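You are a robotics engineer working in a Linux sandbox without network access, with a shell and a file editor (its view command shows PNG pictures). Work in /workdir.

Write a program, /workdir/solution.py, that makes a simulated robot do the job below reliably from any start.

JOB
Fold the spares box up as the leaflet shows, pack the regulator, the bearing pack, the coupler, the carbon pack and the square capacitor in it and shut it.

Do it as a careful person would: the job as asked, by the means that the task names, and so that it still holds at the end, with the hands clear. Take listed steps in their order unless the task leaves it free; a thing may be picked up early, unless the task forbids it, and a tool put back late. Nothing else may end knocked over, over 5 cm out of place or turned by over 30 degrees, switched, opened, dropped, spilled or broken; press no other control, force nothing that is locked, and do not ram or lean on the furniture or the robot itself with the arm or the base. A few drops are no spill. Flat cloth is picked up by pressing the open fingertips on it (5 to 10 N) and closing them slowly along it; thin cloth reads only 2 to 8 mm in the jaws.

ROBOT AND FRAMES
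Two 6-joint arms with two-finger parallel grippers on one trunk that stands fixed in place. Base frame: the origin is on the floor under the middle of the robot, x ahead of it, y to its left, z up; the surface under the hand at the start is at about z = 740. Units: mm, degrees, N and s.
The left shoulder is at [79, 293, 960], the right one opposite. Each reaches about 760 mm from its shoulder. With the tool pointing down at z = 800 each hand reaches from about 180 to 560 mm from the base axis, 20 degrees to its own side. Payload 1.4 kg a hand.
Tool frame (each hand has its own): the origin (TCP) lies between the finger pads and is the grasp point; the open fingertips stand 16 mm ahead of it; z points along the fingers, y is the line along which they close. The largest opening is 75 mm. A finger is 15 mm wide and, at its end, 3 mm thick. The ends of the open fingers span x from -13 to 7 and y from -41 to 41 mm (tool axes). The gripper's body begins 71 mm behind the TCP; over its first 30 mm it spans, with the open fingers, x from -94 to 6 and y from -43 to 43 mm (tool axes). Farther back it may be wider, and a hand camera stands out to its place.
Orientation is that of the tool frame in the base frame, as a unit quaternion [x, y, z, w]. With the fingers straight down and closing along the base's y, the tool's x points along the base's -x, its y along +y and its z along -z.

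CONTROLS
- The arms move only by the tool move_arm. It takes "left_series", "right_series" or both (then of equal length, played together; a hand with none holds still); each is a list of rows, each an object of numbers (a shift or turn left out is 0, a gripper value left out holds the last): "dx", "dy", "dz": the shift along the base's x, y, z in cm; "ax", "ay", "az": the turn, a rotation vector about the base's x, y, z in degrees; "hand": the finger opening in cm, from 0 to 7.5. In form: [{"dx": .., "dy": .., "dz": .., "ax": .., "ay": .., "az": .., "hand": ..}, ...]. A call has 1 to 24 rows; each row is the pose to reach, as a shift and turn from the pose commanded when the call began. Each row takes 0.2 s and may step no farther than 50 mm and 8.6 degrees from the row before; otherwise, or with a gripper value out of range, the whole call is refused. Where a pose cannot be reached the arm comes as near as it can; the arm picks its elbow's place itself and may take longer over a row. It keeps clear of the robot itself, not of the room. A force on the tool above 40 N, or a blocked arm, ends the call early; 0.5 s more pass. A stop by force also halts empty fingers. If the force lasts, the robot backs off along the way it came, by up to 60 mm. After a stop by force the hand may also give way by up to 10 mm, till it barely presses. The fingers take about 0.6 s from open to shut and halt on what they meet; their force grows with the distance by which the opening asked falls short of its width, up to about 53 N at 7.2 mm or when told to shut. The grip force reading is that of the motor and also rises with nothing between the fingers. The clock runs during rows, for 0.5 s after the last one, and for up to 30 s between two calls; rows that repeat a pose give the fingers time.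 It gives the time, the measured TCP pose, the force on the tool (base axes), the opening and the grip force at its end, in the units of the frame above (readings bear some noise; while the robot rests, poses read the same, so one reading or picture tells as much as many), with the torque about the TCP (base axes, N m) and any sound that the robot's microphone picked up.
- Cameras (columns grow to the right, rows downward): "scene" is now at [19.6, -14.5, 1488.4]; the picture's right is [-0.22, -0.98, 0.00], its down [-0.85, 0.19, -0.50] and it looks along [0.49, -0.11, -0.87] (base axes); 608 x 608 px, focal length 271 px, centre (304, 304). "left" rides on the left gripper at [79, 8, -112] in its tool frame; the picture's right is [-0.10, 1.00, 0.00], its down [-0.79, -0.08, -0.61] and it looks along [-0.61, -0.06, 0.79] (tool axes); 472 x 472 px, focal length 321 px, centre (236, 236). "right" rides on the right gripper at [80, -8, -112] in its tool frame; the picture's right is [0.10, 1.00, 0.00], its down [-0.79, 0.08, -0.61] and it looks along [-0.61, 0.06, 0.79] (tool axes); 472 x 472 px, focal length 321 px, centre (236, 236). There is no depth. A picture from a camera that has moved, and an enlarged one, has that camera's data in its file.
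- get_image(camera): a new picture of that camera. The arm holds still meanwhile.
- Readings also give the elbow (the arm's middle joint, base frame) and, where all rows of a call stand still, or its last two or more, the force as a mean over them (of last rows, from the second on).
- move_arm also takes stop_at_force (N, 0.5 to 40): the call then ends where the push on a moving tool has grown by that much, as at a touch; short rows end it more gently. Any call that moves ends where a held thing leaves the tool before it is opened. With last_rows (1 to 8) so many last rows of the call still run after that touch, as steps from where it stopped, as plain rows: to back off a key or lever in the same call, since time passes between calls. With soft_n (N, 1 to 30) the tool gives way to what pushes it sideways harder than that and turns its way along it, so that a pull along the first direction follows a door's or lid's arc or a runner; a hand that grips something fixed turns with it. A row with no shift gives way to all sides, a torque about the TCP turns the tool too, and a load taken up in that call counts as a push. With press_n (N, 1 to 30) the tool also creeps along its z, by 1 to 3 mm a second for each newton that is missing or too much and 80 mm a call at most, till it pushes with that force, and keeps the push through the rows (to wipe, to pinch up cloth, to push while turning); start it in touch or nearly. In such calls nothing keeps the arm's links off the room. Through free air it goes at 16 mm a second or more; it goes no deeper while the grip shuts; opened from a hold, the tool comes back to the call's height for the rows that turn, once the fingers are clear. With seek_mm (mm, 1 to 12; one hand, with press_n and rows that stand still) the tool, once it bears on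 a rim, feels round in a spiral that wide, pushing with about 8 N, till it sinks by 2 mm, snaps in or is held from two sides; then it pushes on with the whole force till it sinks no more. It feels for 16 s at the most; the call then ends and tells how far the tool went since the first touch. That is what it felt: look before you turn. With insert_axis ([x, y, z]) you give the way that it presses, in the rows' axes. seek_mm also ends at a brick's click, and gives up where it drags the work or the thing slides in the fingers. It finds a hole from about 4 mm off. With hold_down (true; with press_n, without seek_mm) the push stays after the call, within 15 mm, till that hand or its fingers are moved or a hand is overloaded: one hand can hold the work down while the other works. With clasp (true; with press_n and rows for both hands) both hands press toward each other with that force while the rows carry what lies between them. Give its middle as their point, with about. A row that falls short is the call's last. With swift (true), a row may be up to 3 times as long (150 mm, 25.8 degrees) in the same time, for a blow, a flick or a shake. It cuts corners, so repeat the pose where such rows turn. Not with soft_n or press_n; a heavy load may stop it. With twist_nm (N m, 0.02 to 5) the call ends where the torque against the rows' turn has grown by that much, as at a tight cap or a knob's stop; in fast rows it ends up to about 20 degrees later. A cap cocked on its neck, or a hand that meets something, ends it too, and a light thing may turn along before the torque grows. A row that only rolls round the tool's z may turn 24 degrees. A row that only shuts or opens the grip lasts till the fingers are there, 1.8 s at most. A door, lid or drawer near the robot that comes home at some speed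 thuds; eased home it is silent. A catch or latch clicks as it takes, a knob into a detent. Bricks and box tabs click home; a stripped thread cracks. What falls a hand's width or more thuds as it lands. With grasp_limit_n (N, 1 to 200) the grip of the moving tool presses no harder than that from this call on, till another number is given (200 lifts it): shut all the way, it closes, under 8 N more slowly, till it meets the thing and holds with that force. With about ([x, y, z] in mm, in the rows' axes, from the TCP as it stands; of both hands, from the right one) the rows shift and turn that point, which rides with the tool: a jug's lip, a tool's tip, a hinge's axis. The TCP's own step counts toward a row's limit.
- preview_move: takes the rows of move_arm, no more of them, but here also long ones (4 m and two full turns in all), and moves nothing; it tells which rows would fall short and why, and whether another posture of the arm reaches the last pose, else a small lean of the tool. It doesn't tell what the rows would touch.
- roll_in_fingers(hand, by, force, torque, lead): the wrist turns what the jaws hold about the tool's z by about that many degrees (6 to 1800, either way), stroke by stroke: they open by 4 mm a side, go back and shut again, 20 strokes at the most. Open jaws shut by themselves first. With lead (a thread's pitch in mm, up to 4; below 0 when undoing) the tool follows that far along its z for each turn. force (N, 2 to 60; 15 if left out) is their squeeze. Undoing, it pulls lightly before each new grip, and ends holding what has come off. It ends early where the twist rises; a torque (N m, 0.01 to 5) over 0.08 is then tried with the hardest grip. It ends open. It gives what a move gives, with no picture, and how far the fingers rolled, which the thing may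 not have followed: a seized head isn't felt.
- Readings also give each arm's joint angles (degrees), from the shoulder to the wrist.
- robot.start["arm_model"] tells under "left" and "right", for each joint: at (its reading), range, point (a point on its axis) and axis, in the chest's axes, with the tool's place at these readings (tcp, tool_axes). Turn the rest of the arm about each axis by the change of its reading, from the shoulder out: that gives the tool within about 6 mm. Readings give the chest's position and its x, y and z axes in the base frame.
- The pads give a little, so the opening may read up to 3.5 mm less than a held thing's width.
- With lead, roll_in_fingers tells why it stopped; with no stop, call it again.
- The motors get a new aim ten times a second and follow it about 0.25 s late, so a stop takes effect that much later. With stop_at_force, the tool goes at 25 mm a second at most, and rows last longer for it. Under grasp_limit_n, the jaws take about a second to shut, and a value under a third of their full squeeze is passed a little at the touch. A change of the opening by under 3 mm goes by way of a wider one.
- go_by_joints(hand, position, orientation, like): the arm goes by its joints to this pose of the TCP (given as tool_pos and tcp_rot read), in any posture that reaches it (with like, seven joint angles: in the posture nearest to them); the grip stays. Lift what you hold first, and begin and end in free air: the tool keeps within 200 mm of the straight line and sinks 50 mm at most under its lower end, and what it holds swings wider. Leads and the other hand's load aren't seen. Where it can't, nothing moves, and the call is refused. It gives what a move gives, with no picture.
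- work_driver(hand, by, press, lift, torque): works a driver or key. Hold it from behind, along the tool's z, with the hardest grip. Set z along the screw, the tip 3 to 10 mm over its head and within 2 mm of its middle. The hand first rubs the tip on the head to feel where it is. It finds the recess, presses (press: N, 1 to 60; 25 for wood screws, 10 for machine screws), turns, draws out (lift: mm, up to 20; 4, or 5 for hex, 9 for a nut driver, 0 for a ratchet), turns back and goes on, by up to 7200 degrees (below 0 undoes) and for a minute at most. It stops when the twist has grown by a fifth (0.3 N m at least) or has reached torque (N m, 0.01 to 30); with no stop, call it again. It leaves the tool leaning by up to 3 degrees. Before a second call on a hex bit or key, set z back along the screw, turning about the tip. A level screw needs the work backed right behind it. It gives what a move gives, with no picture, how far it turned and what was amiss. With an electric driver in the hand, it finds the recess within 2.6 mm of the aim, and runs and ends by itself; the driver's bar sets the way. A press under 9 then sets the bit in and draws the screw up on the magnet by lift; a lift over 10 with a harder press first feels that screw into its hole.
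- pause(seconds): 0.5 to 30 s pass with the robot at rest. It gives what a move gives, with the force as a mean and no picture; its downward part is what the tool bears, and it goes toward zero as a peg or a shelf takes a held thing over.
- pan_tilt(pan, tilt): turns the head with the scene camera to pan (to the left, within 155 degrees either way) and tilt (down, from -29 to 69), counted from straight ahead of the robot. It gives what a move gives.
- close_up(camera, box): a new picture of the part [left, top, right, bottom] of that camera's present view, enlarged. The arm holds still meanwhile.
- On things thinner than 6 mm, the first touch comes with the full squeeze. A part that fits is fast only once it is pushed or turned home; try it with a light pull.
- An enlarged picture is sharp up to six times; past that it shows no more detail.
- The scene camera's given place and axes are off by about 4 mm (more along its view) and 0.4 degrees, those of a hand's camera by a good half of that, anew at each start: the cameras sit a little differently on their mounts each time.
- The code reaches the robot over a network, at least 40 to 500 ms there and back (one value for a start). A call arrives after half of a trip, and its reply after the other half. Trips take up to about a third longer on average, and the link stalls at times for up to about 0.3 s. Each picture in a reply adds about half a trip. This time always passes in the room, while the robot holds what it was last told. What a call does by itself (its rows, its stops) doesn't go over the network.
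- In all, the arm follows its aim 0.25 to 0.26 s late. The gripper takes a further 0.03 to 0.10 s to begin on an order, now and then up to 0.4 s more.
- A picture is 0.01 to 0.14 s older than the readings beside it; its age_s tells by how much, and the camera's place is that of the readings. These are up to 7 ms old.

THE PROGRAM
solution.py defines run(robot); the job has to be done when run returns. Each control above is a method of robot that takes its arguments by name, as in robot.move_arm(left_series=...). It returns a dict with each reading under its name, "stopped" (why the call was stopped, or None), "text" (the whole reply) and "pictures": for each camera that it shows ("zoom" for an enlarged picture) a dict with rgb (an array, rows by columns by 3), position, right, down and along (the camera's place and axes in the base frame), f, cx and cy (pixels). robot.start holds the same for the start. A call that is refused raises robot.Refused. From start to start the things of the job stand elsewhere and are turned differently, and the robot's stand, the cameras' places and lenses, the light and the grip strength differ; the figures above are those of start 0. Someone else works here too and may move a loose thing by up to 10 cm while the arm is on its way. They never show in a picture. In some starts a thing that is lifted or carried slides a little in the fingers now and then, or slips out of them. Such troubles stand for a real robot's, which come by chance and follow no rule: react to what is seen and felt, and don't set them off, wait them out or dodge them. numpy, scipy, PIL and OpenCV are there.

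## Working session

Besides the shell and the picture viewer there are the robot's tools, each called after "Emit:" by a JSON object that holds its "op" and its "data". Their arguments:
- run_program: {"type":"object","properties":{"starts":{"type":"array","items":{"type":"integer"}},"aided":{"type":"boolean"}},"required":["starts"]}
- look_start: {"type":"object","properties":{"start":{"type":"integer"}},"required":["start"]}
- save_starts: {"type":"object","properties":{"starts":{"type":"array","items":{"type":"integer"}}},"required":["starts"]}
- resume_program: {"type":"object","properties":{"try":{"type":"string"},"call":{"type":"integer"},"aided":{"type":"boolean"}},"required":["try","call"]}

Start 0 reads:
clock: 0.0
left_tool_pos: [362.9, 164.6, 951.3]
left_tcp_rot: [0.005, 1.0, 0.003, 0.012]
left_ft_force: [-0.3, 0.6, 0.1]
left_moment: [-0.04, -0.04, -0.01]
left_width: 75.0
left_gripper_force: 0.1
left_joint angles: [21.8, 21.3, 0.0, 85.6, 72.0, 90.9, 21.2]
left_elbow: [168.0, 257.1, 1205.9]
right_tool_pos: [362.5, -216.4, 950.3]
right_tcp_rot: [-0.005, 1.0, 0.004, 0.006]
right_ft_force: [0.0, -0.8, -0.4]
right_moment: [0.05, -0.04, 0.0]
right_width: 75.0
right_gripper_force: 0.1
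right_joint angles: [13.5, 18.0, 0.0, 90.2, 71.0, 89.7, 12.9]
right_elbow: [159.0, -276.1, 1211.0]
chest position: [-0.1, -0.0, 959.9]
chest axes: [[1.0, 0.0, 0.0], [0.0, 1.0, 0.0], [0.0, 0.0, 1.0]]
head pan, tilt: [-12.5, 60.1]
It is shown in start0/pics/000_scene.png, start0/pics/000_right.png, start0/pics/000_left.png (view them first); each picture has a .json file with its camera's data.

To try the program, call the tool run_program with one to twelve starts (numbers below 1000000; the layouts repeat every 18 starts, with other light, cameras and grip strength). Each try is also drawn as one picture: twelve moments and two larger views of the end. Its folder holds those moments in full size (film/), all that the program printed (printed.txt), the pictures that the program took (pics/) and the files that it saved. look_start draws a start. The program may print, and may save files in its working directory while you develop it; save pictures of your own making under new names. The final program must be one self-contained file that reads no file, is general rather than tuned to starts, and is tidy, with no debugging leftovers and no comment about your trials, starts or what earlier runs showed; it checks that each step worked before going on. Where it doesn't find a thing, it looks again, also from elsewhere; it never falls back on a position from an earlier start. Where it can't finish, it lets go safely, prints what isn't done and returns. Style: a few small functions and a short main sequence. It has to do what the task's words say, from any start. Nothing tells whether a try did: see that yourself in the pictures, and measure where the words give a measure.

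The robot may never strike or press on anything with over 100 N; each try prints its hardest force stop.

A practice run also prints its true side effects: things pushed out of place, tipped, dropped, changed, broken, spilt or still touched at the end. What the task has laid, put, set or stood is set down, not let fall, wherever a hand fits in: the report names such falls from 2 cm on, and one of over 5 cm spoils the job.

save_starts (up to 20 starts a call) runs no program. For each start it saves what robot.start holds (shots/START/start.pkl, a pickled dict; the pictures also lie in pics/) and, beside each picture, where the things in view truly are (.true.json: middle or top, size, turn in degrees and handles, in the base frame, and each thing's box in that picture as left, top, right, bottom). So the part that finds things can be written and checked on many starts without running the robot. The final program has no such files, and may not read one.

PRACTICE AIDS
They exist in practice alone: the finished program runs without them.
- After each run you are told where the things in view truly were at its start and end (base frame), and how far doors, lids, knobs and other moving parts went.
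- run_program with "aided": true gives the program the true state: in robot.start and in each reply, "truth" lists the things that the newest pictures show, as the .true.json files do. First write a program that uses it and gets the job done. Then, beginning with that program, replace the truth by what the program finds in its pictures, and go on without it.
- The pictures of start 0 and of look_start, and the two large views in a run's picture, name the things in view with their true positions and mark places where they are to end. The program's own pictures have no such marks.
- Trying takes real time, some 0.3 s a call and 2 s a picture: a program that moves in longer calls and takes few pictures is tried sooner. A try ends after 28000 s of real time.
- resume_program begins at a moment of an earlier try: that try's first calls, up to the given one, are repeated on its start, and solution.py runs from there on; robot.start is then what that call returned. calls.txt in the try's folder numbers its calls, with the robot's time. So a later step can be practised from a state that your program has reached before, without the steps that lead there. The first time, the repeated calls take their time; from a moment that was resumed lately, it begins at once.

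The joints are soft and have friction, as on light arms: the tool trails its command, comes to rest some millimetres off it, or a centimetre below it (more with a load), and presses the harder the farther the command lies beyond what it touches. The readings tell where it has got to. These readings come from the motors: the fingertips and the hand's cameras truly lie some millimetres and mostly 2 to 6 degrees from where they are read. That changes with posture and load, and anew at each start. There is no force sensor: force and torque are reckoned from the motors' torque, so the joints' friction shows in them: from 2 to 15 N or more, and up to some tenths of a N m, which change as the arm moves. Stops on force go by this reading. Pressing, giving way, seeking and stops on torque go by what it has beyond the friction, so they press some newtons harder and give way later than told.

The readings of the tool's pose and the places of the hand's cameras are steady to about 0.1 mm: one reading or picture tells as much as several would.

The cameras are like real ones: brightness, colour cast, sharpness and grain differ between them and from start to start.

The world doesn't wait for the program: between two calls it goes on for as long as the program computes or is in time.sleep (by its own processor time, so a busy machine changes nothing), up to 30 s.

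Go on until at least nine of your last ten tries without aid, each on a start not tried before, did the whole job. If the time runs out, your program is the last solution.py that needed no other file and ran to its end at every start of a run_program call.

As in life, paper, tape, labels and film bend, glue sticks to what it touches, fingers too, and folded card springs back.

```bash
cd /workdir; ls -laR . | head -50; cat start0/pics/*.json; nproc; free -g
```

```text
.:
total 16
drwxr-xr-x  4 agent agent 4096 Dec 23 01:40 .
drwxr-xr-x 22 root  root  4096 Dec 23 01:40 ..
drwxr-xr-x  2 agent agent 4096 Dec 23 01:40 pics
drwxr-xr-x  3 agent agent 4096 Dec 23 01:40 start0

./pics:
total 8
drwxr-xr-x 2 agent agent 4096 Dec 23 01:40 .
drwxr-xr-x 4 agent agent 4096 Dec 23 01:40 ..

./start0:
total 12
drwxr-xr-x 3 agent agent 4096 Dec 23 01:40 .
drwxr-xr-x 4 agent agent 4096 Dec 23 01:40 ..
drwxr-xr-x 2 agent agent 4096 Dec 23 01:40 pics

./start0/pics:
total 1100
drwxr-xr-x 2 agent agent   4096 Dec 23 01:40 .
drwxr-xr-x 3 agent agent   4096 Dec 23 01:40 ..
-rw-r--r-- 1 agent agent    195 Jan  1  1970 000_left.json
-rw-r--r-- 1 agent agent 265059 Jan  1  1970 000_left.png
-rw-r--r-- 1 agent agent    197 Jan  1  1970 000_right.json
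-rw-r--r-- 1 agent agent 305994 Jan  1  1970 000_right.png
-rw-r--r-- 1 agent agent    195 Jan  1  1970 000_scene.json
-rw-r--r-- 1 agent agent 529960 Jan  1  1970 000_scene.png
{"position": [280.5, 171.9, 1061.2], "right": [0.1083, 0.9941, 0.0093], "down": [0.7714, -0.0899, 0.6298], "along": [0.627, -0.061, -0.7767], "f": 320.8, "cx": 236.0, "cy": 236.0, "age_s": 0.037}{"position": [281.6, -225.8, 1062.0], "right": [-0.1067, 0.9943, 0.0065], "down": [0.7795, 0.0795, 0.6213], "along": [0.6173, 0.0714, -0.7836], "f": 320.8, "cx": 236.0, "cy": 236.0, "age_s": 0.035}{"position": [19.6, -14.5, 1488.4], "right": [-0.2164, -0.9763, 0.0], "down": [-0.8462, 0.1875, -0.4988], "along": [0.487, -0.1079, -0.8667], "f": 270.6, "cx": 304.0, "cy": 304.0, "age_s": 0.018}2
               total        used        free      shared  buff/cache   available
Mem:               3           0           3           0           0           3
Swap:              0           0           0
```

View /workdir/start0/pics/000_scene.png

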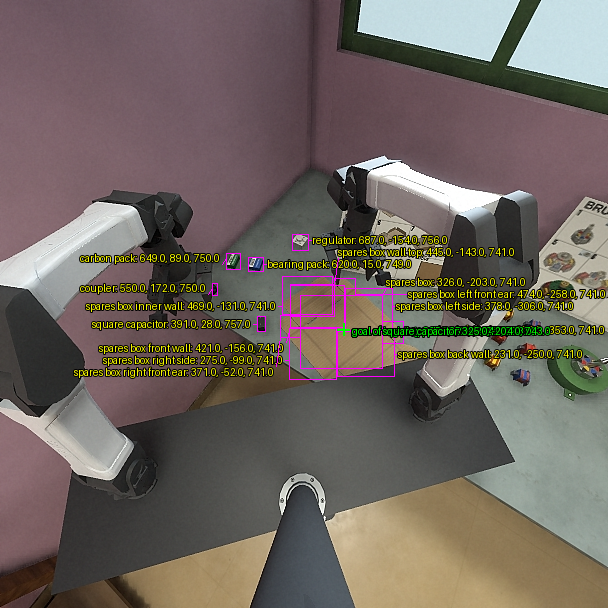

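View /workdir/start0/pics/000_right.png

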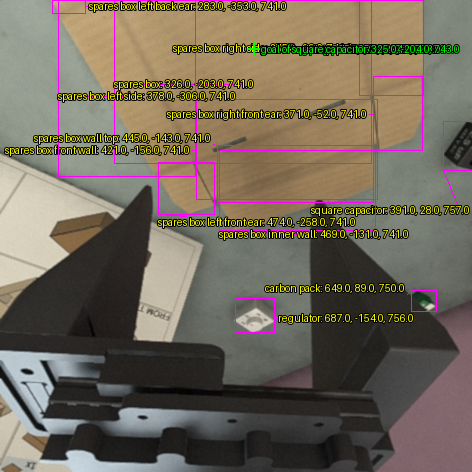

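View /workdir/start0/pics/000_left.png

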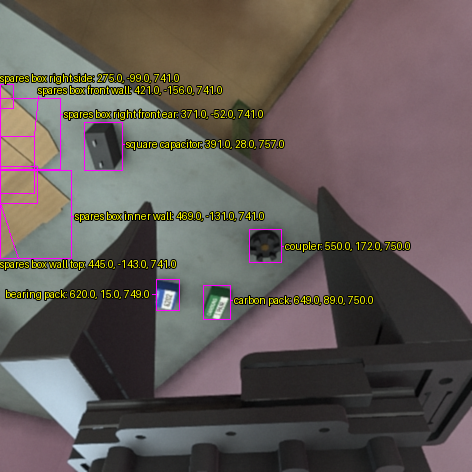

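Emit:
{"op": "save_starts", "data": {"starts": [0,1,2,3,4,5,6,7,8,9,10,11,12,13,14,15,16,17]}}

```text
shots/0: start.pkl, pics/000_scene.true.json, pics/000_right.true.json, pics/000_left.true.json
shots/1: start.pkl, pics/000_scene.true.json, pics/000_right.true.json, pics/000_left.true.json
shots/2: start.pkl, pics/000_scene.true.json, pics/000_right.true.json, pics/000_left.true.json
shots/3: start.pkl, pics/000_scene.true.json, pics/000_right.true.json, pics/000_left.true.json
shots/4: start.pkl, pics/000_scene.true.json, pics/000_right.true.json, pics/000_left.true.json
shots/5: start.pkl, pics/000_scene.true.json, pics/000_right.true.json, pics/000_left.true.json
shots/6: start.pkl, pics/000_scene.true.json, pics/000_right.true.json, pics/000_left.true.json
shots/7: start.pkl, pics/000_scene.true.json, pics/000_right.true.json, pics/000_left.true.json
shots/8: start.pkl, pics/000_scene.true.json, pics/000_right.true.json, pics/000_left.true.json
shots/9: start.pkl, pics/000_scene.true.json, pics/000_right.true.json, pics/000_left.true.json
shots/10: start.pkl, pics/000_scene.true.json, pics/000_right.true.json, pics/000_left.true.json
shots/11: start.pkl, pics/000_scene.true.json, pics/000_right.true.json, pics/000_left.true.json
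shots/12: start.pkl, pics/000_scene.true.json, pics/000_right.true.json, pics/000_left.true.json
shots/13: start.pkl, pics/000_scene.true.json, pics/000_right.true.json, pics/000_left.true.json
shots/14: start.pkl, pics/000_scene.true.json, pics/000_right.true.json, pics/000_left.true.json
shots/15: start.pkl, pics/000_scene.true.json, pics/000_right.true.json, pics/000_left.true.json
shots/16: start.pkl, pics/000_scene.true.json, pics/000_right.true.json, pics/000_left.true.json
shots/17: start.pkl, pics/000_scene.true.json, pics/000_right.true.json, pics/000_left.true.json
```

```bash
cd /workdir; ls shots/0 shots/0/pics; cat shots/0/pics/000_scene.true.json; echo; python3 -c "
import pickle
d=pickle.load(open('shots/0/start.pkl','rb'))
for k,v in d.items():
    if k=='pictures':
        for c,p in v.items(): print(c,{a:(b if a!='rgb' else b.shape) for a,b in p.items()})
    else: print(k,':',v)
"; python3 --version; pip list 2>/dev/null
```

```text
shots/0:
pics
start.pkl

shots/0/pics:
000_left.json
000_left.png
000_left.true.json
000_right.json
000_right.png
000_right.true.json
000_scene.json
000_scene.png
000_scene.true.json
{"time_s": 0.0, "things": [{"name": "spares box", "centre": [326.0, -203.0, 741.0], "size": [183.0, 163.0, 3.0], "yaw": 116.0, "tilt": 0, "foot_top_z": [740.0, 743.0], "box": [300, 295, 382, 368]}, {"name": "regulator", "centre": [687.0, -154.0, 756.0], "size": [44.0, 44.0, 32.0], "yaw": 138.0, "tilt": 0, "foot_top_z": [740.0, 772.0], "box": [292, 234, 308, 250]}, {"name": "spares box inside", "top": [325.0, -204.0, 743.0], "size": [156.0, 126.0], "yaw": 116.0}, {"name": "bearing pack", "centre": [620.0, 15.0, 749.0], "size": [40.0, 40.0, 18.0], "yaw": 155.0, "tilt": 0, "foot_top_z": [740.0, 758.0], "box": [248, 257, 263, 271]}, {"name": "coupler",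 "centre": [550.0, 172.0, 750.0], "size": [40.0, 40.0, 21.0], "yaw": -149.0, "tilt": 0, "foot_top_z": [740.0, 761.0], "box": [212, 283, 217, 295]}, {"name": "carbon pack", "centre": [649.0, 89.0, 750.0], "size": [50.0, 28.0, 20.0], "yaw": 154.0, "tilt": 0, "foot_top_z": [740.0, 760.0], "box": [226, 253, 240, 269]}, {"name": "square capacitor", "centre": [391.0, 28.0, 757.0], "size": [38.0, 20.0, 34.0], "yaw": -9.0, "tilt": 0, "foot_top_z": [740.0, 774.0], "box": [257, 316, 265, 331]}, {"name": "spares box front wall", "centre": [421.0, -156.0, 741.0], "moves": "turns", "axis": [0.45, -0.89, 0.0], "pivot": [399.0, -166.0, 741.0], "now": -0.0, "shut_open": [90.0, 0.0], "box": [290, 285, 344, 327]}, {"name": "spares box left side", "centre": [378.0, -306.0, 741.0], "moves": "turns", "axis": [-0.89, -0.45, 0.0], "pivot": [367.0, -285.0, 741.0], "now": 0.0, "shut_open": [90.0, 0.0], "box": [345, 288, 392, 330]}, {"name": "spares box wall top", "centre": [445.0, -143.0, 741.0], "moves": "turns", "axis": [0.45, -0.89, 0.0], "pivot": [442.0, -145.0, 741.0], "now": -0.0, "shut_open": [90.0, 0.0], "box": [290, 284, 334, 316]}, {"name": "spares box left front ear", "centre": [474.0, -258.0, 741.0], "handles": [[490.0, -239.0, 741.0]], "moves": "turns", "axis": [0.45, -0.89, 0.0], "pivot": [448.0, -272.0, 741.0], "now": -0.0, "shut_open": [90.0, 0.0], "box": [334, 278, 355, 295]}, {"name": "spares box back wall", "centre": [231.0, -250.0, 741.0], "moves": "turns", "axis": [-0.45, 0.89, 0.0], "pivot": [253.0, -239.0, 741.0], "now": -0.0, "shut_open": [90.0, 0.0], "box": [337, 331, 394, 376]}, {"name": "spares box inner wall", "centre": [469.0, -131.0, 741.0], "handles": [[483.0, -124.0, 741.0]], "moves": "turns", "axis": [0.45, -0.89, 0.0], "pivot": [448.0, -142.0, 741.0], "now": 0.0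, "shut_open": [90.0, 0.0], "box": [282, 276, 332, 314]}, {"name": "spares box right side", "centre": [275.0, -99.0, 741.0], "moves": "turns", "axis": [0.89, 0.45, 0.0], "pivot": [285.0, -121.0, 741.0], "now": 0.0, "shut_open": [90.0, 0.0], "box": [289, 328, 336, 379]}, {"name": "spares box left back ear", "centre": [283.0, -353.0, 741.0], "handles": [[261.0, -354.0, 741.0]], "moves": "turns", "axis": [-0.45, 0.89, 0.0], "pivot": [308.0, -342.0, 741.0], "now": 0.0, "shut_open": [90.0, 0.0], "box": [382, 321, 403, 343]}, {"name": "spares box right front ear", "centre": [371.0, -52.0, 741.0], "handles": [[393.0, -45.0, 741.0]], "moves": "turns", "axis": [0.45, -0.89, 0.0], "pivot": [344.0, -64.0, 741.0], "now": -0.0, "shut_open": [90.0, 0.0], "box": [280, 315, 300, 337]}]}
stopped : None
text : clock: 0.0
left_tool_pos: [362.9, 164.6, 951.3]
left_tcp_rot: [0.005, 1.0, 0.003, 0.012]
left_ft_force: [-0.3, 0.6, 0.1]
left_moment: [-0.04, -0.04, -0.01]
left_width: 75.0
left_gripper_force: 0.1
left_joint angles: [21.8, 21.3, 0.0, 85.6, 72.0, 90.9, 21.2]
left_elbow: [168.0, 257.1, 1205.9]
right_tool_pos: [362.5, -216.4, 950.3]
right_tcp_rot: [-0.005, 1.0, 0.004, 0.006]
right_ft_force: [0.0, -0.8, -0.4]
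right_moment: [0.05, -0.04, 0.0]
right_width: 75.0
right_gripper_force: 0.1
right_joint angles: [13.5, 18.0, 0.0, 90.2, 71.0, 89.7, 12.9]
right_elbow: [159.0, -276.1, 1211.0]
chest position: [-0.1, -0.0, 959.9]
chest axes: [[1.0, 0.0, 0.0], [0.0, 1.0, 0.0], [0.0, 0.0, 1.0]]
head pan, tilt: [-12.5, 60.1]
clock : 0.0
left_tool_pos : [362.9, 164.6, 951.3]
left_tcp_rot : [0.005, 1.0, 0.003, 0.012]
left_ft_force : [-0.3, 0.6, 0.1]
left_moment : [-0.04, -0.04, -0.01]
left_width : 75.0
left_gripper_force : 0.1
left_joint angles : [21.8, 21.3, 0.0, 85.6, 72.0, 90.9, 21.2]
left_elbow : [168.0, 257.1, 1205.9]
right_tool_pos : [362.5, -216.4, 950.3]
right_tcp_rot : [-0.005, 1.0, 0.004, 0.006]
right_ft_force : [0.0, -0.8, -0.4]
right_moment : [0.05, -0.04, 0.0]
right_width : 75.0
right_gripper_force : 0.1
right_joint angles : [13.5, 18.0, 0.0, 90.2, 71.0, 89.7, 12.9]
right_elbow : [159.0, -276.1, 1211.0]
chest position : [-0.1, -0.0, 959.9]
chest axes : [[1.0, 0.0, 0.0], [0.0, 1.0, 0.0], [0.0, 0.0, 1.0]]
head pan, tilt : [-12.5, 60.1]
scene {'position': array([  19.6,  -14.5, 1488.4]), 'right': array([-0.2164, -0.9763,  0.    ]), 'down': array([-0.8462,  0.1875, -0.4988]), 'along': array([ 0.487 , -0.1079, -0.8667]), 'f': 270.6, 'cx': 304.0, 'cy': 304.0, 'age_s': 0.018, 'rgb': (608, 608, 3)}
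right {'position': array([ 281.6, -225.8, 1062. ]), 'right': array([-0.1067,  0.9943,  0.0065]), 'down': array([0.7795, 0.0795, 0.6213]), 'along': array([ 0.6173,  0.0714, -0.7836]), 'f': 320.8, 'cx': 236.0, 'cy': 236.0, 'age_s': 0.035, 'rgb': (472, 472, 3)}
left {'position': array([ 280.5,  171.9, 1061.2]), 'right': array([0.1083, 0.9941, 0.0093]), 'down': array([ 0.7714, -0.0899,  0.6298]), 'along': array([ 0.627 , -0.061 , -0.7767]), 'f': 320.8, 'cx': 236.0, 'cy': 236.0, 'age_s': 0.037, 'rgb': (472, 472, 3)}
arm_model : {'left': {'at': [21.82, 21.28, 0.0, 85.56, 72.01, 90.9, 21.22], 'range': [[-148.0, 173.0], [-88.0, 118.0], [0.0, 0.0], [2.0, 175.0], [-88.0, 88.0], [2.0, 178.0], [-118.0, 118.0]], 'point': [[60.0, 300.0, -40.9], [78.6, 292.5, 0.0], [78.6, 292.5, 0.0], [167.5, 256.9, 246.0], [401.3, 163.3, 232.4], [439.4, 148.1, 159.2], [403.6, 163.1, 123.2]], 'axis': [[0.0, 0.0, -1.0], [0.3716, 0.9284, 0.0], [0.0, 0.0, 0.0], [0.3716, 0.9284, 0.0], [0.3716, 0.9284, 0.0], [0.9282, -0.3716, 0.0199], [-0.0244, -0.0072, 0.9997]], 'slides': [False, False, False, False, False, False, False], 'tcp': [362.8, 164.5, -8.9], 'tool_axes': [[-0.9997, 0.0103, -0.0243], [0.0102, 0.9999, 0.0075], [0.0244, 0.0072, -0.9997]]}, 'right': {'at': [13.5, 18.03, 0.0, 90.23, 70.97, 89.7, 12.94], 'range': [[-148.0, 173.0], [-88.0, 118.0], [0.0, 0.0], [2.0, 175.0], [-88.0, 88.0], [2.0, 178.0], [-118.0, 118.0]], 'point': [[60.0, -300.0, -40.9], [79.4, -295.3, 0.0], [79.4, -295.3, 0.0], [158.9, -276.2, 251.0], [403.4, -217.5, 231.2], [442.8, -208.1, 157.8], [404.8, -217.0, 122.0]], 'axis': [[0.0, 0.0, 1.0], [-0.2335, 0.9724, 0.0], [0.0, 0.0, 0.0], [-0.2335, 0.9724, 0.0], [-0.2335, 0.9724, 0.0], [-0.9723, -0.2334, -0.0134], [0.0118, 0.0082, -0.9999]], 'slides': [False, False, False, False, False, False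, False], 'tcp': [362.4, -216.4, -9.6], 'tool_axes': [[-0.9999, -0.0097, -0.0119], [-0.0098, 0.9999, 0.008], [0.0118, 0.0082, -0.9999]]}}
Python 3.13.15
```

```bash
cd /workdir; python3 -c "
import numpy, scipy, cv2, PIL
print(numpy.__version__, scipy.__version__, cv2.__version__, PIL.__version__)
"; python3 -c "import matplotlib" ; python3 -c "import torch"; python3 -c "import sklearn"; which gcc g++ cc
mkdir -p tools view
cat > tools/lay.py <<'E'
import json,pickle,glob
for s in range(18):
    T={}
    for c in ('scene','left','right'):
        for t in json.load(open(f'shots/{s}/pics/000_{c}.true.json'))['things']: T[t['name']]=t
    d=pickle.load(open(f'shots/{s}/start.pkl','rb'))
    print('---',s,d['left_tool_pos'],d['right_tool_pos'],d['head pan, tilt'],d['chest position'])
    for n,t in T.items():
        if 'moves' in t: continue
        print('  ',n,t.get('centre',t.get('top')),t['size'],t['yaw'])
    print('   parts:',[n[11:] for n,t in T.items() if 'moves' in t])
E
python3 tools/lay.py
python3 - <<'E'
from PIL import Image
for k in range(3):
    W=Image.new('RGB',(608*3,608*2))
    for i in range(6):
        W.paste(Image.open(f'/workdir/shots/{k*6+i}/pics/000_scene.png'),(608*(i%3),608*(i//3)))
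    W.save(f'/workdir/view/m{k}.png')
E
```

```text
2.3.5 1.16.1 4.12.0 12.3.0
--- 0 [362.9, 164.6, 951.3] [362.5, -216.4, 950.3] [-12.5, 60.1] [-0.1, -0.0, 959.9]
   spares box [326.0, -203.0, 741.0] [183.0, 163.0, 3.0] 116.0
   regulator [687.0, -154.0, 756.0] [44.0, 44.0, 32.0] 138.0
   spares box inside [325.0, -204.0, 743.0] [156.0, 126.0] 116.0
   bearing pack [620.0, 15.0, 749.0] [40.0, 40.0, 18.0] 155.0
   coupler [550.0, 172.0, 750.0] [40.0, 40.0, 21.0] -149.0
   carbon pack [649.0, 89.0, 750.0] [50.0, 28.0, 20.0] 154.0
   square capacitor [391.0, 28.0, 757.0] [38.0, 20.0, 34.0] -9.0
   parts: ['front wall', 'left side', 'wall top', 'left front ear', 'back wall', 'inner wall', 'right side', 'left back ear', 'right front ear']
--- 1 [319.6, 340.5, 949.3] [269.2, 29.3, 951.8] [32.4, 59.3] [-0.1, -0.0, 959.9]
   spares box [404.0, 148.0, 741.0] [183.0, 163.0, 3.0] -156.0
   regulator [249.0, 387.0, 756.0] [44.0, 44.0, 32.0] 84.0
   spares box inside [404.0, 147.0, 743.0] [156.0, 126.0] -156.0
   bearing pack [390.0, 407.0, 749.0] [40.0, 40.0, 18.0] 67.0
   carbon pack [457.0, 584.0, 750.0] [50.0, 28.0, 20.0] -24.0
   square capacitor [427.0, 492.0, 757.0] [38.0, 20.0, 34.0] -147.0
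   parts: ['inner wall', 'wall top', 'right back ear', 'right side', 'front wall', 'left front ear', 'right front ear', 'right lid wing', 'back wall', 'lid']
--- 2 [317.8, 98.9, 951.3] [293.1, -158.8, 1024.2] [-8.4, 60.7] [-0.1, 0.0, 960.0]
   spares box [343.0, -84.0, 741.0] [183.0, 163.0, 3.0] 141.0
   regulator [463.0, 138.0, 756.0] [44.0, 44.0, 32.0] 114.0
   spares box inside [342.0, -85.0, 743.0] [156.0, 126.0] 141.0
   bearing pack [611.0, -112.0, 749.0] [40.0, 40.0, 18.0] -46.0
   coupler [500.0, -18.0, 753.0] [40.0, 40.0, 21.0] 96.0
   carbon pack [565.0, 58.0, 750.0] [50.0, 28.0, 20.0] 173.0
   square capacitor [655.0, -41.0, 757.0] [38.0, 20.0, 34.0] -104.0
   parts: ['right front ear', 'right side', 'wall top', 'front wall', 'inner wall', 'back wall', 'left back ear', 'lid', 'right back ear']
--- 3 [294.2, 165.4, 973.4] [300.1, -145.8, 1018.6] [4.4, 61.9] [-0.1, 0.0, 960.0]
   spares box [325.0, -72.0, 741.0] [183.0, 163.0, 3.0] 146.0
   regulator [578.0, -85.0, 756.0] [44.0, 44.0, 32.0] 69.0
   spares box inside [324.0, -74.0, 743.0] [156.0, 126.0] 146.0
   bearing pack [466.0, 173.0, 749.0] [40.0, 40.0, 18.0] 76.0
   coupler [389.0, 74.0, 753.0] [40.0, 40.0, 21.0] 165.0
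   carbon pack [714.0, -14.0, 750.0] [50.0, 28.0, 20.0] -122.0
   square capacitor [571.0, 58.0, 757.0] [38.0, 20.0, 34.0] -144.0
   parts: ['right front ear', 'back wall', 'inner wall', 'wall top', 'front wall', 'left back ear', 'right side', 'left side', 'lid']
--- 4 [269.9, 42.6, 991.0] [282.1, -178.8, 1008.0] [-8.2, 58.0] [0.1, -0.1, 960.0]
   spares box [413.0, -227.0, 742.0] [183.0, 163.0, 3.0] 134.0
   regulator [464.0, 94.0, 756.0] [44.0, 44.0, 32.0] -163.0
   spares box inside [411.0, -228.0, 743.0] [156.0, 126.0] 134.0
   bearing pack [489.0, -71.0, 752.0] [40.0, 40.0, 18.0] 68.0
   coupler [539.0, 154.0, 750.0] [40.0, 40.0, 21.0] 140.0
   carbon pack [628.0, -97.0, 750.0] [50.0, 28.0, 20.0] 116.0
   square capacitor [524.0, 46.0, 757.0] [38.0, 20.0, 34.0] -17.0
   parts: ['right back ear', 'right side', 'back wall', 'right lid wing', 'right front ear', 'lid', 'front wall', 'wall top', 'left back ear']
--- 5 [357.6, 176.4, 951.2] [361.4, -159.8, 950.6] [-8.0, 64.1] [0.1, 0.0, 960.0]
   spares box [293.0, -178.0, 741.0] [183.0, 163.0, 3.0] 105.0
   regulator [404.0, 62.0, 756.0] [44.0, 44.0, 32.0] 53.0
   spares box inside [291.0, -178.0, 743.0] [156.0, 126.0] 105.0
   bearing pack [528.0, -106.0, 749.0] [40.0, 40.0, 18.0] 90.0
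   coupler [483.0, 199.0, 750.0] [40.0, 40.0, 21.0] -28.0
   carbon pack [524.0, 20.0, 750.0] [50.0, 28.0, 20.0] -108.0
   square capacitor [629.0, 114.0, 757.0] [38.0, 20.0, 34.0] 180.0
   parts: ['front wall', 'wall top', 'inner wall', 'right front ear', 'left front ear', 'right side', 'left side', 'back wall', 'left back ear']
--- 6 [321.2, 87.0, 951.5] [318.0, -235.0, 950.0] [-17.1, 60.3] [-0.0, 0.0, 959.9]
   spares box [312.0, -229.0, 741.0] [183.0, 163.0, 3.0] 135.0
   regulator [481.0, -77.0, 756.0] [44.0, 44.0, 32.0] 26.0
   spares box inside [311.0, -230.0, 743.0] [156.0, 126.0] 135.0
   bearing pack [446.0, 87.0, 749.0] [40.0, 40.0, 18.0] 81.0
   coupler [699.0, -25.0, 750.0] [40.0, 40.0, 21.0] 36.0
   carbon pack [523.0, 21.0, 750.0] [50.0, 28.0, 20.0] 45.0
   square capacitor [576.0, -109.0, 757.0] [38.0, 20.0, 34.0] 165.0
   parts: ['back wall', 'left side', 'front wall', 'right side', 'wall top', 'left back ear', 'left front ear', 'inner wall', 'right front ear']
--- 7 [323.4, 95.1, 949.7] [341.0, -199.8, 949.3] [-13.6, 62.9] [-0.0, 0.2, 960.0]
   spares box [286.0, -194.0, 741.0] [183.0, 163.0, 3.0] 116.0
   regulator [587.0, -215.0, 756.0] [44.0, 44.0, 32.0] 161.0
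   spares box inside [285.0, -195.0, 743.0] [156.0, 126.0] 116.0
   bearing pack [478.0, 105.0, 749.0] [40.0, 40.0, 18.0] -82.0
   coupler [533.0, 18.0, 750.0] [40.0, 40.0, 21.0] -125.0
   carbon pack [401.0, 28.0, 750.0] [50.0, 28.0, 20.0] 179.0
   square capacitor [338.0, 58.0, 757.0] [38.0, 20.0, 34.0] 3.0
   parts: ['front wall', 'wall top', 'left side', 'left front ear', 'inner wall', 'right front ear', 'right side', 'back wall', 'left back ear']
--- 8 [269.1, 41.2, 976.6] [283.9, -175.6, 1006.7] [-13.8, 59.4] [0.0, -0.0, 960.0]
   spares box [359.0, -240.0, 741.0] [183.0, 163.0, 3.0] 143.0
   regulator [460.0, 32.0, 756.0] [44.0, 44.0, 32.0] -64.0
   spares box inside [358.0, -242.0, 743.0] [156.0, 126.0] 143.0
   bearing pack [530.0, -60.0, 749.0] [40.0, 40.0, 18.0] 123.0
   coupler [645.0, -119.0, 750.0] [40.0, 40.0, 21.0] -136.0
   carbon pack [618.0, 67.0, 750.0] [50.0, 28.0, 20.0] 40.0
   square capacitor [667.0, -9.0, 757.0] [38.0, 20.0, 34.0] 34.0
   parts: ['right side', 'right front ear', 'right back ear', 'front wall', 'back wall', 'wall top', 'inner wall', 'left side', 'right lid wing']
--- 9 [262.3, 84.8, 1016.2] [357.4, -166.7, 950.3] [-12.6, 61.6] [0.1, 0.1, 960.0]
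   spares box [270.0, -163.0, 741.0] [183.0, 163.0, 3.0] 172.0
   regulator [673.0, -111.0, 756.0] [44.0, 44.0, 32.0] -20.0
   spares box inside [269.0, -165.0, 743.0] [156.0, 126.0] 172.0
   bearing pack [558.0, -21.0, 749.0] [40.0, 40.0, 18.0] 1.0
   coupler [499.0, -57.0, 750.0] [40.0, 40.0, 21.0] 131.0
   carbon pack [686.0, 62.0, 750.0] [50.0, 28.0, 20.0] -29.0
   leaflet [541.0, -368.0, 873.0] [420.0, 193.0, 265.0] -129.0
   parts: ['left side', 'left front ear', 'left back ear', 'front wall', 'back wall', 'wall top', 'inner wall', 'left lid wing', 'lid']
--- 10 [268.9, 43.1, 952.1] [330.8, -217.1, 997.8] [-10.3, 62.6] [-0.0, -0.0, 960.1]
   spares box [331.0, -257.0, 741.0] [183.0, 163.0, 3.0] 150.0
   regulator [460.0, 14.0, 756.0] [44.0, 44.0, 32.0] -110.0
   spares box inside [330.0, -259.0, 743.0] [156.0, 126.0] 150.0
   bearing pack [515.0, 163.0, 749.0] [40.0, 40.0, 18.0] 37.0
   coupler [527.0, 77.0, 750.0] [40.0, 40.0, 21.0] -37.0
   carbon pack [543.0, -181.0, 750.0] [50.0, 28.0, 20.0] 49.0
   square capacitor [296.0, -30.0, 757.0] [38.0, 20.0, 34.0] -84.0
   parts: ['right front ear', 'front wall', 'wall top', 'right side', 'inner wall', 'left side', 'back wall', 'left front ear', 'right back ear']
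--- 11 [252.7, 101.5, 1009.0] [296.9, -154.2, 1014.4] [-7.5, 58.7] [-0.0, 0.1, 960.2]
   spares box [426.0, -128.0, 741.0] [183.0, 163.0, 3.0] 157.0
   regulator [594.0, -36.0, 758.0] [44.0, 44.0, 32.0] -60.0
   spares box inside [426.0, -130.0, 743.0] [156.0, 126.0] 157.0
   bearing pack [527.0, 163.0, 749.0] [40.0, 40.0, 18.0] 126.0
   coupler [687.0, 18.0, 750.0] [40.0, 40.0, 21.0] -49.0
   carbon pack [639.0, -129.0, 750.0] [50.0, 28.0, 20.0] 124.0
   square capacitor [619.0, 102.0, 757.0] [38.0, 20.0, 34.0] -25.0
   parts: ['right back ear', 'right side', 'back wall', 'right front ear', 'right lid wing', 'lid', 'front wall', 'left back ear', 'wall top']
--- 12 [255.1, 106.8, 1015.5] [382.9, -236.3, 950.6] [-18.0, 63.5] [-0.1, 0.1, 960.1]
   spares box [421.0, -156.0, 741.0] [183.0, 163.0, 3.0] 153.0
   regulator [669.0, -109.0, 756.0] [44.0, 44.0, 32.0] -48.0
   spares box inside [420.0, -157.0, 743.0] [156.0, 126.0] 153.0
   bearing pack [592.0, 174.0, 749.0] [40.0, 40.0, 18.0] 11.0
   coupler [712.0, -67.0, 750.0] [40.0, 40.0, 21.0] 134.0
   carbon pack [556.0, 54.0, 750.0] [50.0, 28.0, 20.0] 9.0
   square capacitor [629.0, 18.0, 757.0] [38.0, 20.0, 34.0] -178.0
   parts: ['back wall', 'left back ear', 'lid', 'right back ear', 'left side', 'right side', 'left lid wing', 'right lid wing', 'front wall']
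--- 13 [272.4, 41.3, 950.3] [313.3, -239.8, 1011.1] [-14.4, 59.3] [-0.1, 0.1, 960.2]
   spares box [360.0, -249.0, 741.0] [183.0, 163.0, 3.0] 106.0
   regulator [484.0, 112.0, 756.0] [44.0, 44.0, 32.0] -60.0
   spares box inside [359.0, -250.0, 743.0] [156.0, 126.0] 106.0
   bearing pack [667.0, -133.0, 749.0] [40.0, 40.0, 18.0] -138.0
   coupler [689.0, -18.0, 750.0] [40.0, 40.0, 21.0] -136.0
   carbon pack [454.0, 15.0, 750.0] [50.0, 28.0, 20.0] -94.0
   square capacitor [616.0, -204.0, 757.0] [38.0, 20.0, 34.0] 68.0
   parts: ['right side', 'back wall', 'right back ear', 'right front ear', 'left side', 'left back ear', 'front wall', 'lid', 'wall top']
--- 14 [316.9, 101.4, 973.2] [369.3, -253.0, 950.2] [-14.8, 61.2] [0.0, 0.0, 960.1]
   spares box [300.0, -248.0, 741.0] [183.0, 163.0, 3.0] 145.0
   regulator [441.0, 86.0, 756.0] [44.0, 44.0, 32.0] 101.0
   spares box inside [299.0, -250.0, 743.0] [156.0, 126.0] 145.0
   bearing pack [506.0, 18.0, 749.0] [40.0, 40.0, 18.0] -5.0
   coupler [531.0, 113.0, 750.0] [40.0, 40.0, 21.0] -92.0
   carbon pack [675.0, -10.0, 750.0] [50.0, 28.0, 20.0] 106.0
   square capacitor [539.0, -152.0, 757.0] [38.0, 20.0, 34.0] 40.0
   parts: ['left side', 'left front ear', 'front wall', 'wall top', 'inner wall', 'left back ear', 'back wall', 'right side', 'right front ear']
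--- 15 [323.6, 86.4, 951.4] [341.0, -202.1, 950.2] [-11.5, 56.1] [-0.0, 0.0, 960.1]
   spares box [415.0, -277.0, 741.0] [183.0, 163.0, 3.0] 136.0
   regulator [663.0, 3.0, 756.0] [44.0, 44.0, 32.0] -107.0
   spares box inside [414.0, -279.0, 743.0] [156.0, 126.0] 136.0
   bearing pack [489.0, -28.0, 749.0] [40.0, 40.0, 18.0] -41.0
   coupler [594.0, -128.0, 750.0] [40.0, 40.0, 21.0] -36.0
   carbon pack [523.0, 70.0, 750.0] [50.0, 28.0, 20.0] 176.0
   square capacitor [723.0, -107.0, 757.0] [38.0, 20.0, 34.0] -56.0
   parts: ['right side', 'right front ear', 'right back ear', 'front wall', 'back wall', 'wall top', 'inner wall', 'right lid wing', 'left side']
--- 16 [205.5, 504.4, 949.8] [292.1, -161.4, 990.0] [2.4, 60.7] [0.0, -0.0, 960.0]
   spares box [369.0, -113.0, 741.0] [183.0, 163.0, 3.0] 104.0
   regulator [482.0, 88.0, 756.0] [44.0, 44.0, 32.0] 113.0
   spares box inside [367.0, -113.0, 743.0] [156.0, 126.0] 104.0
   bearing pack [609.0, 59.0, 749.0] [40.0, 40.0, 18.0] 83.0
   coupler [647.0, -115.0, 750.0] [40.0, 40.0, 21.0] 22.0
   carbon pack [581.0, 200.0, 750.0] [50.0, 28.0, 20.0] 9.0
   square capacitor [693.0, 4.0, 757.0] [38.0, 20.0, 34.0] 114.0
   parts: ['back wall', 'left back ear', 'lid', 'left side', 'right back ear', 'left lid wing', 'right side', 'right lid wing', 'front wall']
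--- 17 [323.9, 92.6, 950.9] [344.4, -193.5, 950.2] [2.3, 55.4] [0.1, 0.0, 959.9]
   spares box [384.0, -181.0, 741.0] [183.0, 163.0, 3.0] 141.0
   regulator [672.0, 33.0, 756.0] [44.0, 44.0, 32.0] -40.0
   spares box inside [383.0, -182.0, 743.0] [156.0, 126.0] 141.0
   bearing pack [467.0, 43.0, 749.0] [40.0, 40.0, 18.0] 160.0
   coupler [583.0, -45.0, 750.0] [40.0, 40.0, 21.0] 137.0
   carbon pack [682.0, -113.0, 750.0] [50.0, 28.0, 20.0] -57.0
   square capacitor [349.0, 13.0, 757.0] [38.0, 20.0, 34.0] -161.0
   parts: ['back wall', 'right side', 'right back ear', 'right front ear', 'front wall', 'left side', 'left back ear', 'wall top', 'lid']Traceback (most recent call last):
  File "<string>", line 1, in <module>
    import matplotlib
ModuleNotFoundError: No module named 'matplotlib'
Traceback (most recent call last):
  File "<string>", line 1, in <module>
    import torch
ModuleNotFoundError: No module named 'torch'
Traceback (most recent call last):
  File "<string>", line 1, in <module>
    import sklearn
ModuleNotFoundError: No module named 'sklearn'
which: no gcc in (/usr/local/sbin:/usr/local/bin:/usr/sbin:/usr/bin:/sbin:/bin)
which: no g++ in (/usr/local/sbin:/usr/local/bin:/usr/sbin:/usr/bin:/sbin:/bin)
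which: no cc in (/usr/local/sbin:/usr/local/bin:/usr/sbin:/usr/bin:/sbin:/bin)
```

View /workdir/view/m0.png

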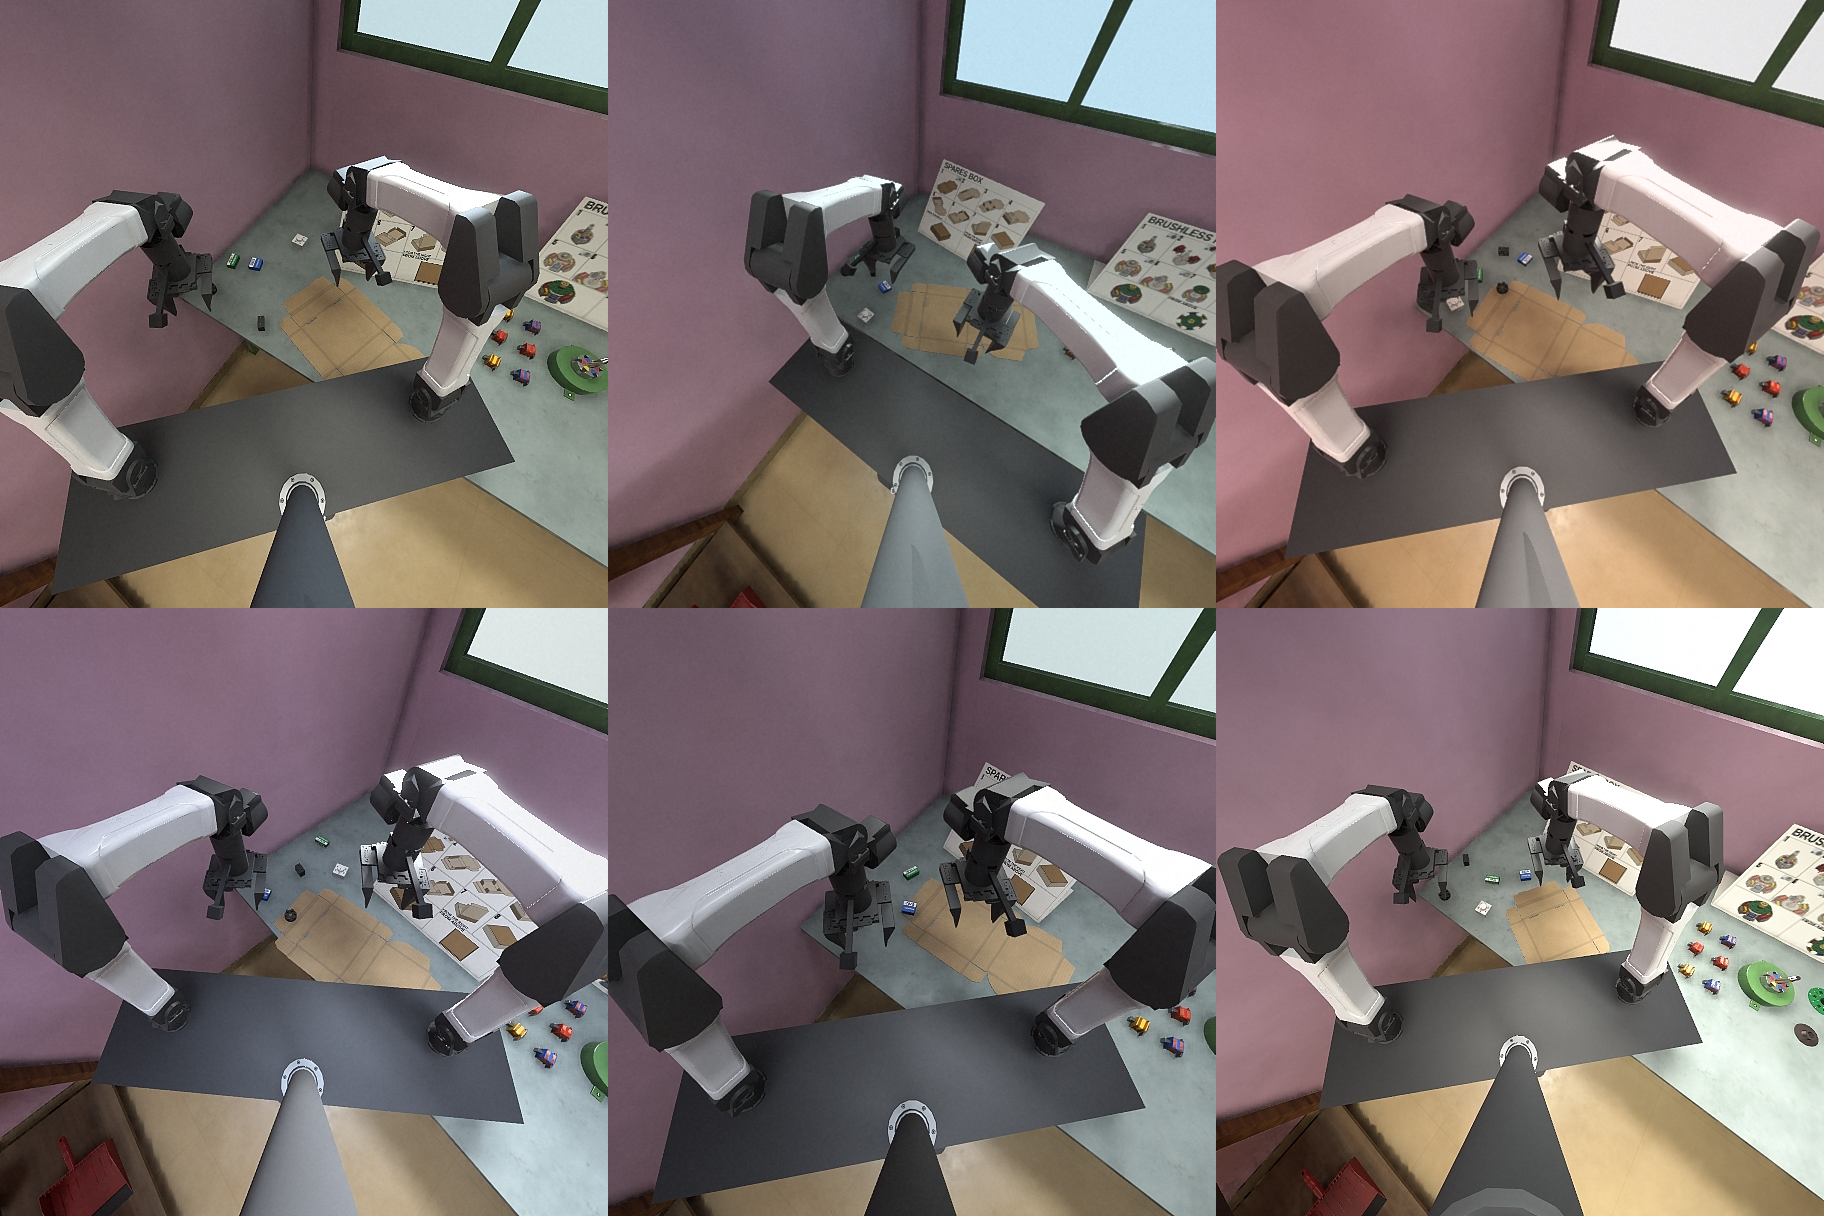

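```bash
cd /workdir; cat > solution.py <<'E'
import numpy as np, json
def run(robot):
    print([k for k in dir(robot) if not k.startswith('_')])
    print(json.dumps(robot.start.get('truth')))
    r=robot.go_by_joints(hand='right',position=[250,-400,1050],orientation=[0,1,0,0])
    print(r['text'])
    r=robot.go_by_joints(hand='left',position=[200,480,1050],orientation=[0,1,0,0])
    r=robot.get_image(camera='scene')
    print(json.dumps(r.get('truth')))
    r=robot.close_up(camera='scene',box=[310,150,450,290])
    for b in ([320,155,390,225],[370,175,440,245],[305,200,375,270],[355,215,425,285]):
        r=robot.close_up(camera='scene',box=b)
        print({k:v for k,v in r['pictures']['zoom'].items() if k!='rgb'}, r['pictures']['zoom']['rgb'].shape)
    r=robot.close_up(camera='scene',box=[270,240,450,420])
    print(r['text'])
E
```

```text
(no output)
```

Emit:
{"op": "run_program", "data": {"starts": [1], "aided": true}}

```text
start 1: the program crashed; ended at 0 s after 1 calls; force stops 0; side effects: none; picture: runs/002_start1/film.png
truly, at the start (base frame, mm): spares box middle [404.0, 148.0, 741.0], turned -156.0 degrees; regulator middle [249.0, 387.0, 756.0], turned 84.0 degrees; spares box inside top [404.0, 147.0, 743.0], turned -156.0 degrees; bearing pack middle [390.0, 407.0, 749.0], turned 67.0 degrees; carbon pack middle [457.0, 584.0, 750.0], turned -24.0 degrees; square capacitor middle [427.0, 492.0, 757.0], turned -147.0 degrees; spares box inner wall middle [338.0, 294.0, 741.0], turned to 0.0 degrees (shut 90.0, open 0.0); spares box wall top middle [349.0, 270.0, 741.0], turned to -0.0 degrees (shut 90.0, open 0.0); spares box right back ear middle [342.0, 5.0, 741.0], turned to 0.0 degrees (shut 90.0, open 0.0);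 spares box right side middle [298.0, 101.0, 741.0], turned to 0.0 degrees (shut 90.0, open 0.0); spares box front wall middle [360.0, 245.0, 741.0], turned to -0.0 degrees (shut 90.0, open 0.0); spares box left front ear middle [465.0, 293.0, 741.0], turned to -0.0 degrees (shut 90.0, open 0.0); spares box right front ear middle [254.0, 199.0, 741.0], turned to -0.0 degrees (shut 90.0, open 0.0); spares box right lid wing middle [393.0, -86.0, 741.0], turned to 0.0 degrees (shut 90.0, open 0.0); spares box back wall middle [447.0, 52.0, 741.0], turned to -0.0 degrees (shut 90.0, open 0.0); spares box lid middle [488.0, -40.0, 741.0], turned to 0.0 degrees (shut 90.0, open 0.0)
truly, at the end (base frame, mm): spares box middle [404.0, 148.0, 741.0], turned -156.0 degrees; regulator middle [249.0, 387.0, 756.0], turned 84.0 degrees; spares box inside top [404.0, 147.0, 743.0], turned -156.0 degrees; bearing pack middle [390.0, 407.0, 749.0], turned 67.0 degrees; carbon pack middle [457.0, 584.0, 750.0], turned -24.0 degrees; square capacitor middle [427.0, 492.0, 757.0], turned -147.0 degrees; spares box inner wall middle [338.0, 294.0, 741.0], turned to 0.0 degrees (shut 90.0, open 0.0); spares box right back ear middle [342.0, 5.0, 741.0], turned to 0.0 degrees (shut 90.0, open 0.0); spares box wall top middle [349.0, 270.0, 741.0], turned to -0.0 degrees (shut 90.0, open 0.0); spares box right side middle [298.0, 101.0, 741.0], turned to 0.0 degrees (shut 90.0, open 0.0); spares box front wall middle [360.0, 245.0, 741.0], turned to -0.0 degrees (shut 90.0, open 0.0); spares box left front ear middle [465.0, 293.0, 741.0], turned to -0.0 degrees (shut 90.0, open 0.0); spares box right front ear middle [254.0, 199.0, 741.0], turned to -0.0 degrees (shut 90.0, open 0.0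); spares box right lid wing middle [393.0, -86.0, 741.0], turned to 0.0 degrees (shut 90.0, open 0.0); spares box back wall middle [447.0, 52.0, 741.0], turned to -0.0 degrees (shut 90.0, open 0.0); spares box lid middle [488.0, -40.0, 741.0], turned to 0.0 degrees (shut 90.0, open 0.0)
truly, parts that move: spares box inner wall turns from 90 (shut) to 0 (open) degrees: 0 at the start, 0 to 0 on the way, 0 at the end; spares box wall top turns from 90 (shut) to 0 (open) degrees: -0 at the start, -0 to -0 on the way, -0 at the end; spares box right back ear turns from 90 (shut) to 0 (open) degrees: 0 at the start, 0 to 0 on the way, 0 at the end; spares box right side turns from 90 (shut) to 0 (open) degrees: 0 at the start, 0 to 0 on the way, 0 at the end; spares box front wall turns from 90 (shut) to 0 (open) degrees: -0 at the start, -0 to -0 on the way, -0 at the end; spares box left front ear turns from 90 (shut) to 0 (open) degrees: -0 at the start, -0 to -0 on the way, -0 at the end; spares box right front ear turns from 90 (shut) to 0 (open) degrees: -0 at the start, -0 to -0 on the way, -0 at the end; spares box right lid wing turns from 90 (shut) to 0 (open) degrees: 0 at the start, 0 to 0 on the way, 0 at the end
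1, 0.0], "pivot": [348.0, 272.0, 741.0], "now": 0.0, "shut_open": [90.0, 0.0]}, {"name": "spares box wall top", "centre": [349.0, 270.0, 741.0], "moves": "turns", "axis": [0.91, 0.41, 0.0], "pivot": [350.0, 266.0, 741.0], "now": -0.0, "shut_open": [90.0, 0.0]}, {"name": "spares box right back ear", "centre": [342.0, 5.0, 741.0], "handles": [[354.0, -12.0, 741.0]], "moves": "turns", "axis": [-0.91, -0.41, 0.0], "pivot": [330.0, 29.0, 741.0], "now": 0.0, "shut_open": [90.0, 0.0]}, {"name": "spares box right side", "centre": [298.0, 101.0, 741.0], "moves": "turns", "axis": [-0.41, 0.91, 0.0], "pivot": [320.0, 111.0, 741.0], "now": 0.0, "shut_open": [90.0, 0.0]}, {"name": "spares box front wall", "centre": [360.0, 245.0, 741.0], "moves": "turns", "axis": [0.91, 0.41, 0.0], "pivot": [370.0, 223.0, 741.0], "now": -0.0, "shut_open": [90.0, 0.0]}, {"name": "spares box left front ear", "centre": [465.0, 293.0, 741.0], "handles": [[447.0, 310.0, 741.0]], "moves": "turns", "axis": [0.91, 0.41, 0.0], "pivot": [478.0, 267.0, 741.0], "now": -0.0, "shut_open": [90.0, 0.0]}, {"name": "spares box right front ear", "centre": [254.0, 199.0, 741.0], "handles": [[249.0, 221.0, 741.0]], "moves": "turns", "axis": [0.91, 0.41, 0.0], "pivot": [266.0, 172.0, 741.0], "now": -0.0, "shut_open": [90.0, 0.0]}, {"name": "spares box right lid wing", "centre": [393.0, -86.0, 741.0], "handles": [[386.0, -102.0, 741.0]], "moves": "turns", "axis": [-0.41, 0.91, 0.0], "pivot": [409.0, -76.0, 741.0], "now": 0.0, "shut_open": [90.0, 0.0]}, {"name": "spares box back wall", "centre": [447.0, 52.0, 741.0], "moves": "turns", "axis": [-0.91, -0.41, 0.0], "pivot": [437.0, 74.0, 741.0], "now": -0.0, "shut_open": [90.0, 0.0]}, {"name": "spares box lid", "centre": [488.0, -40.0, 741.0], "moves": "turns", "axis": [-0.91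, -0.41, 0.0], "pivot": [457.0, 30.0, 741.0], "now": 0.0, "shut_open": [90.0, 0.0]}]
Traceback (most recent call last):
  File "solution.py", line 5, in run
    r=robot.go_by_joints(hand='right',position=[250,-400,1050],orientation=[0,1,0,0])
Refused: it found no way there; nothing moved
```

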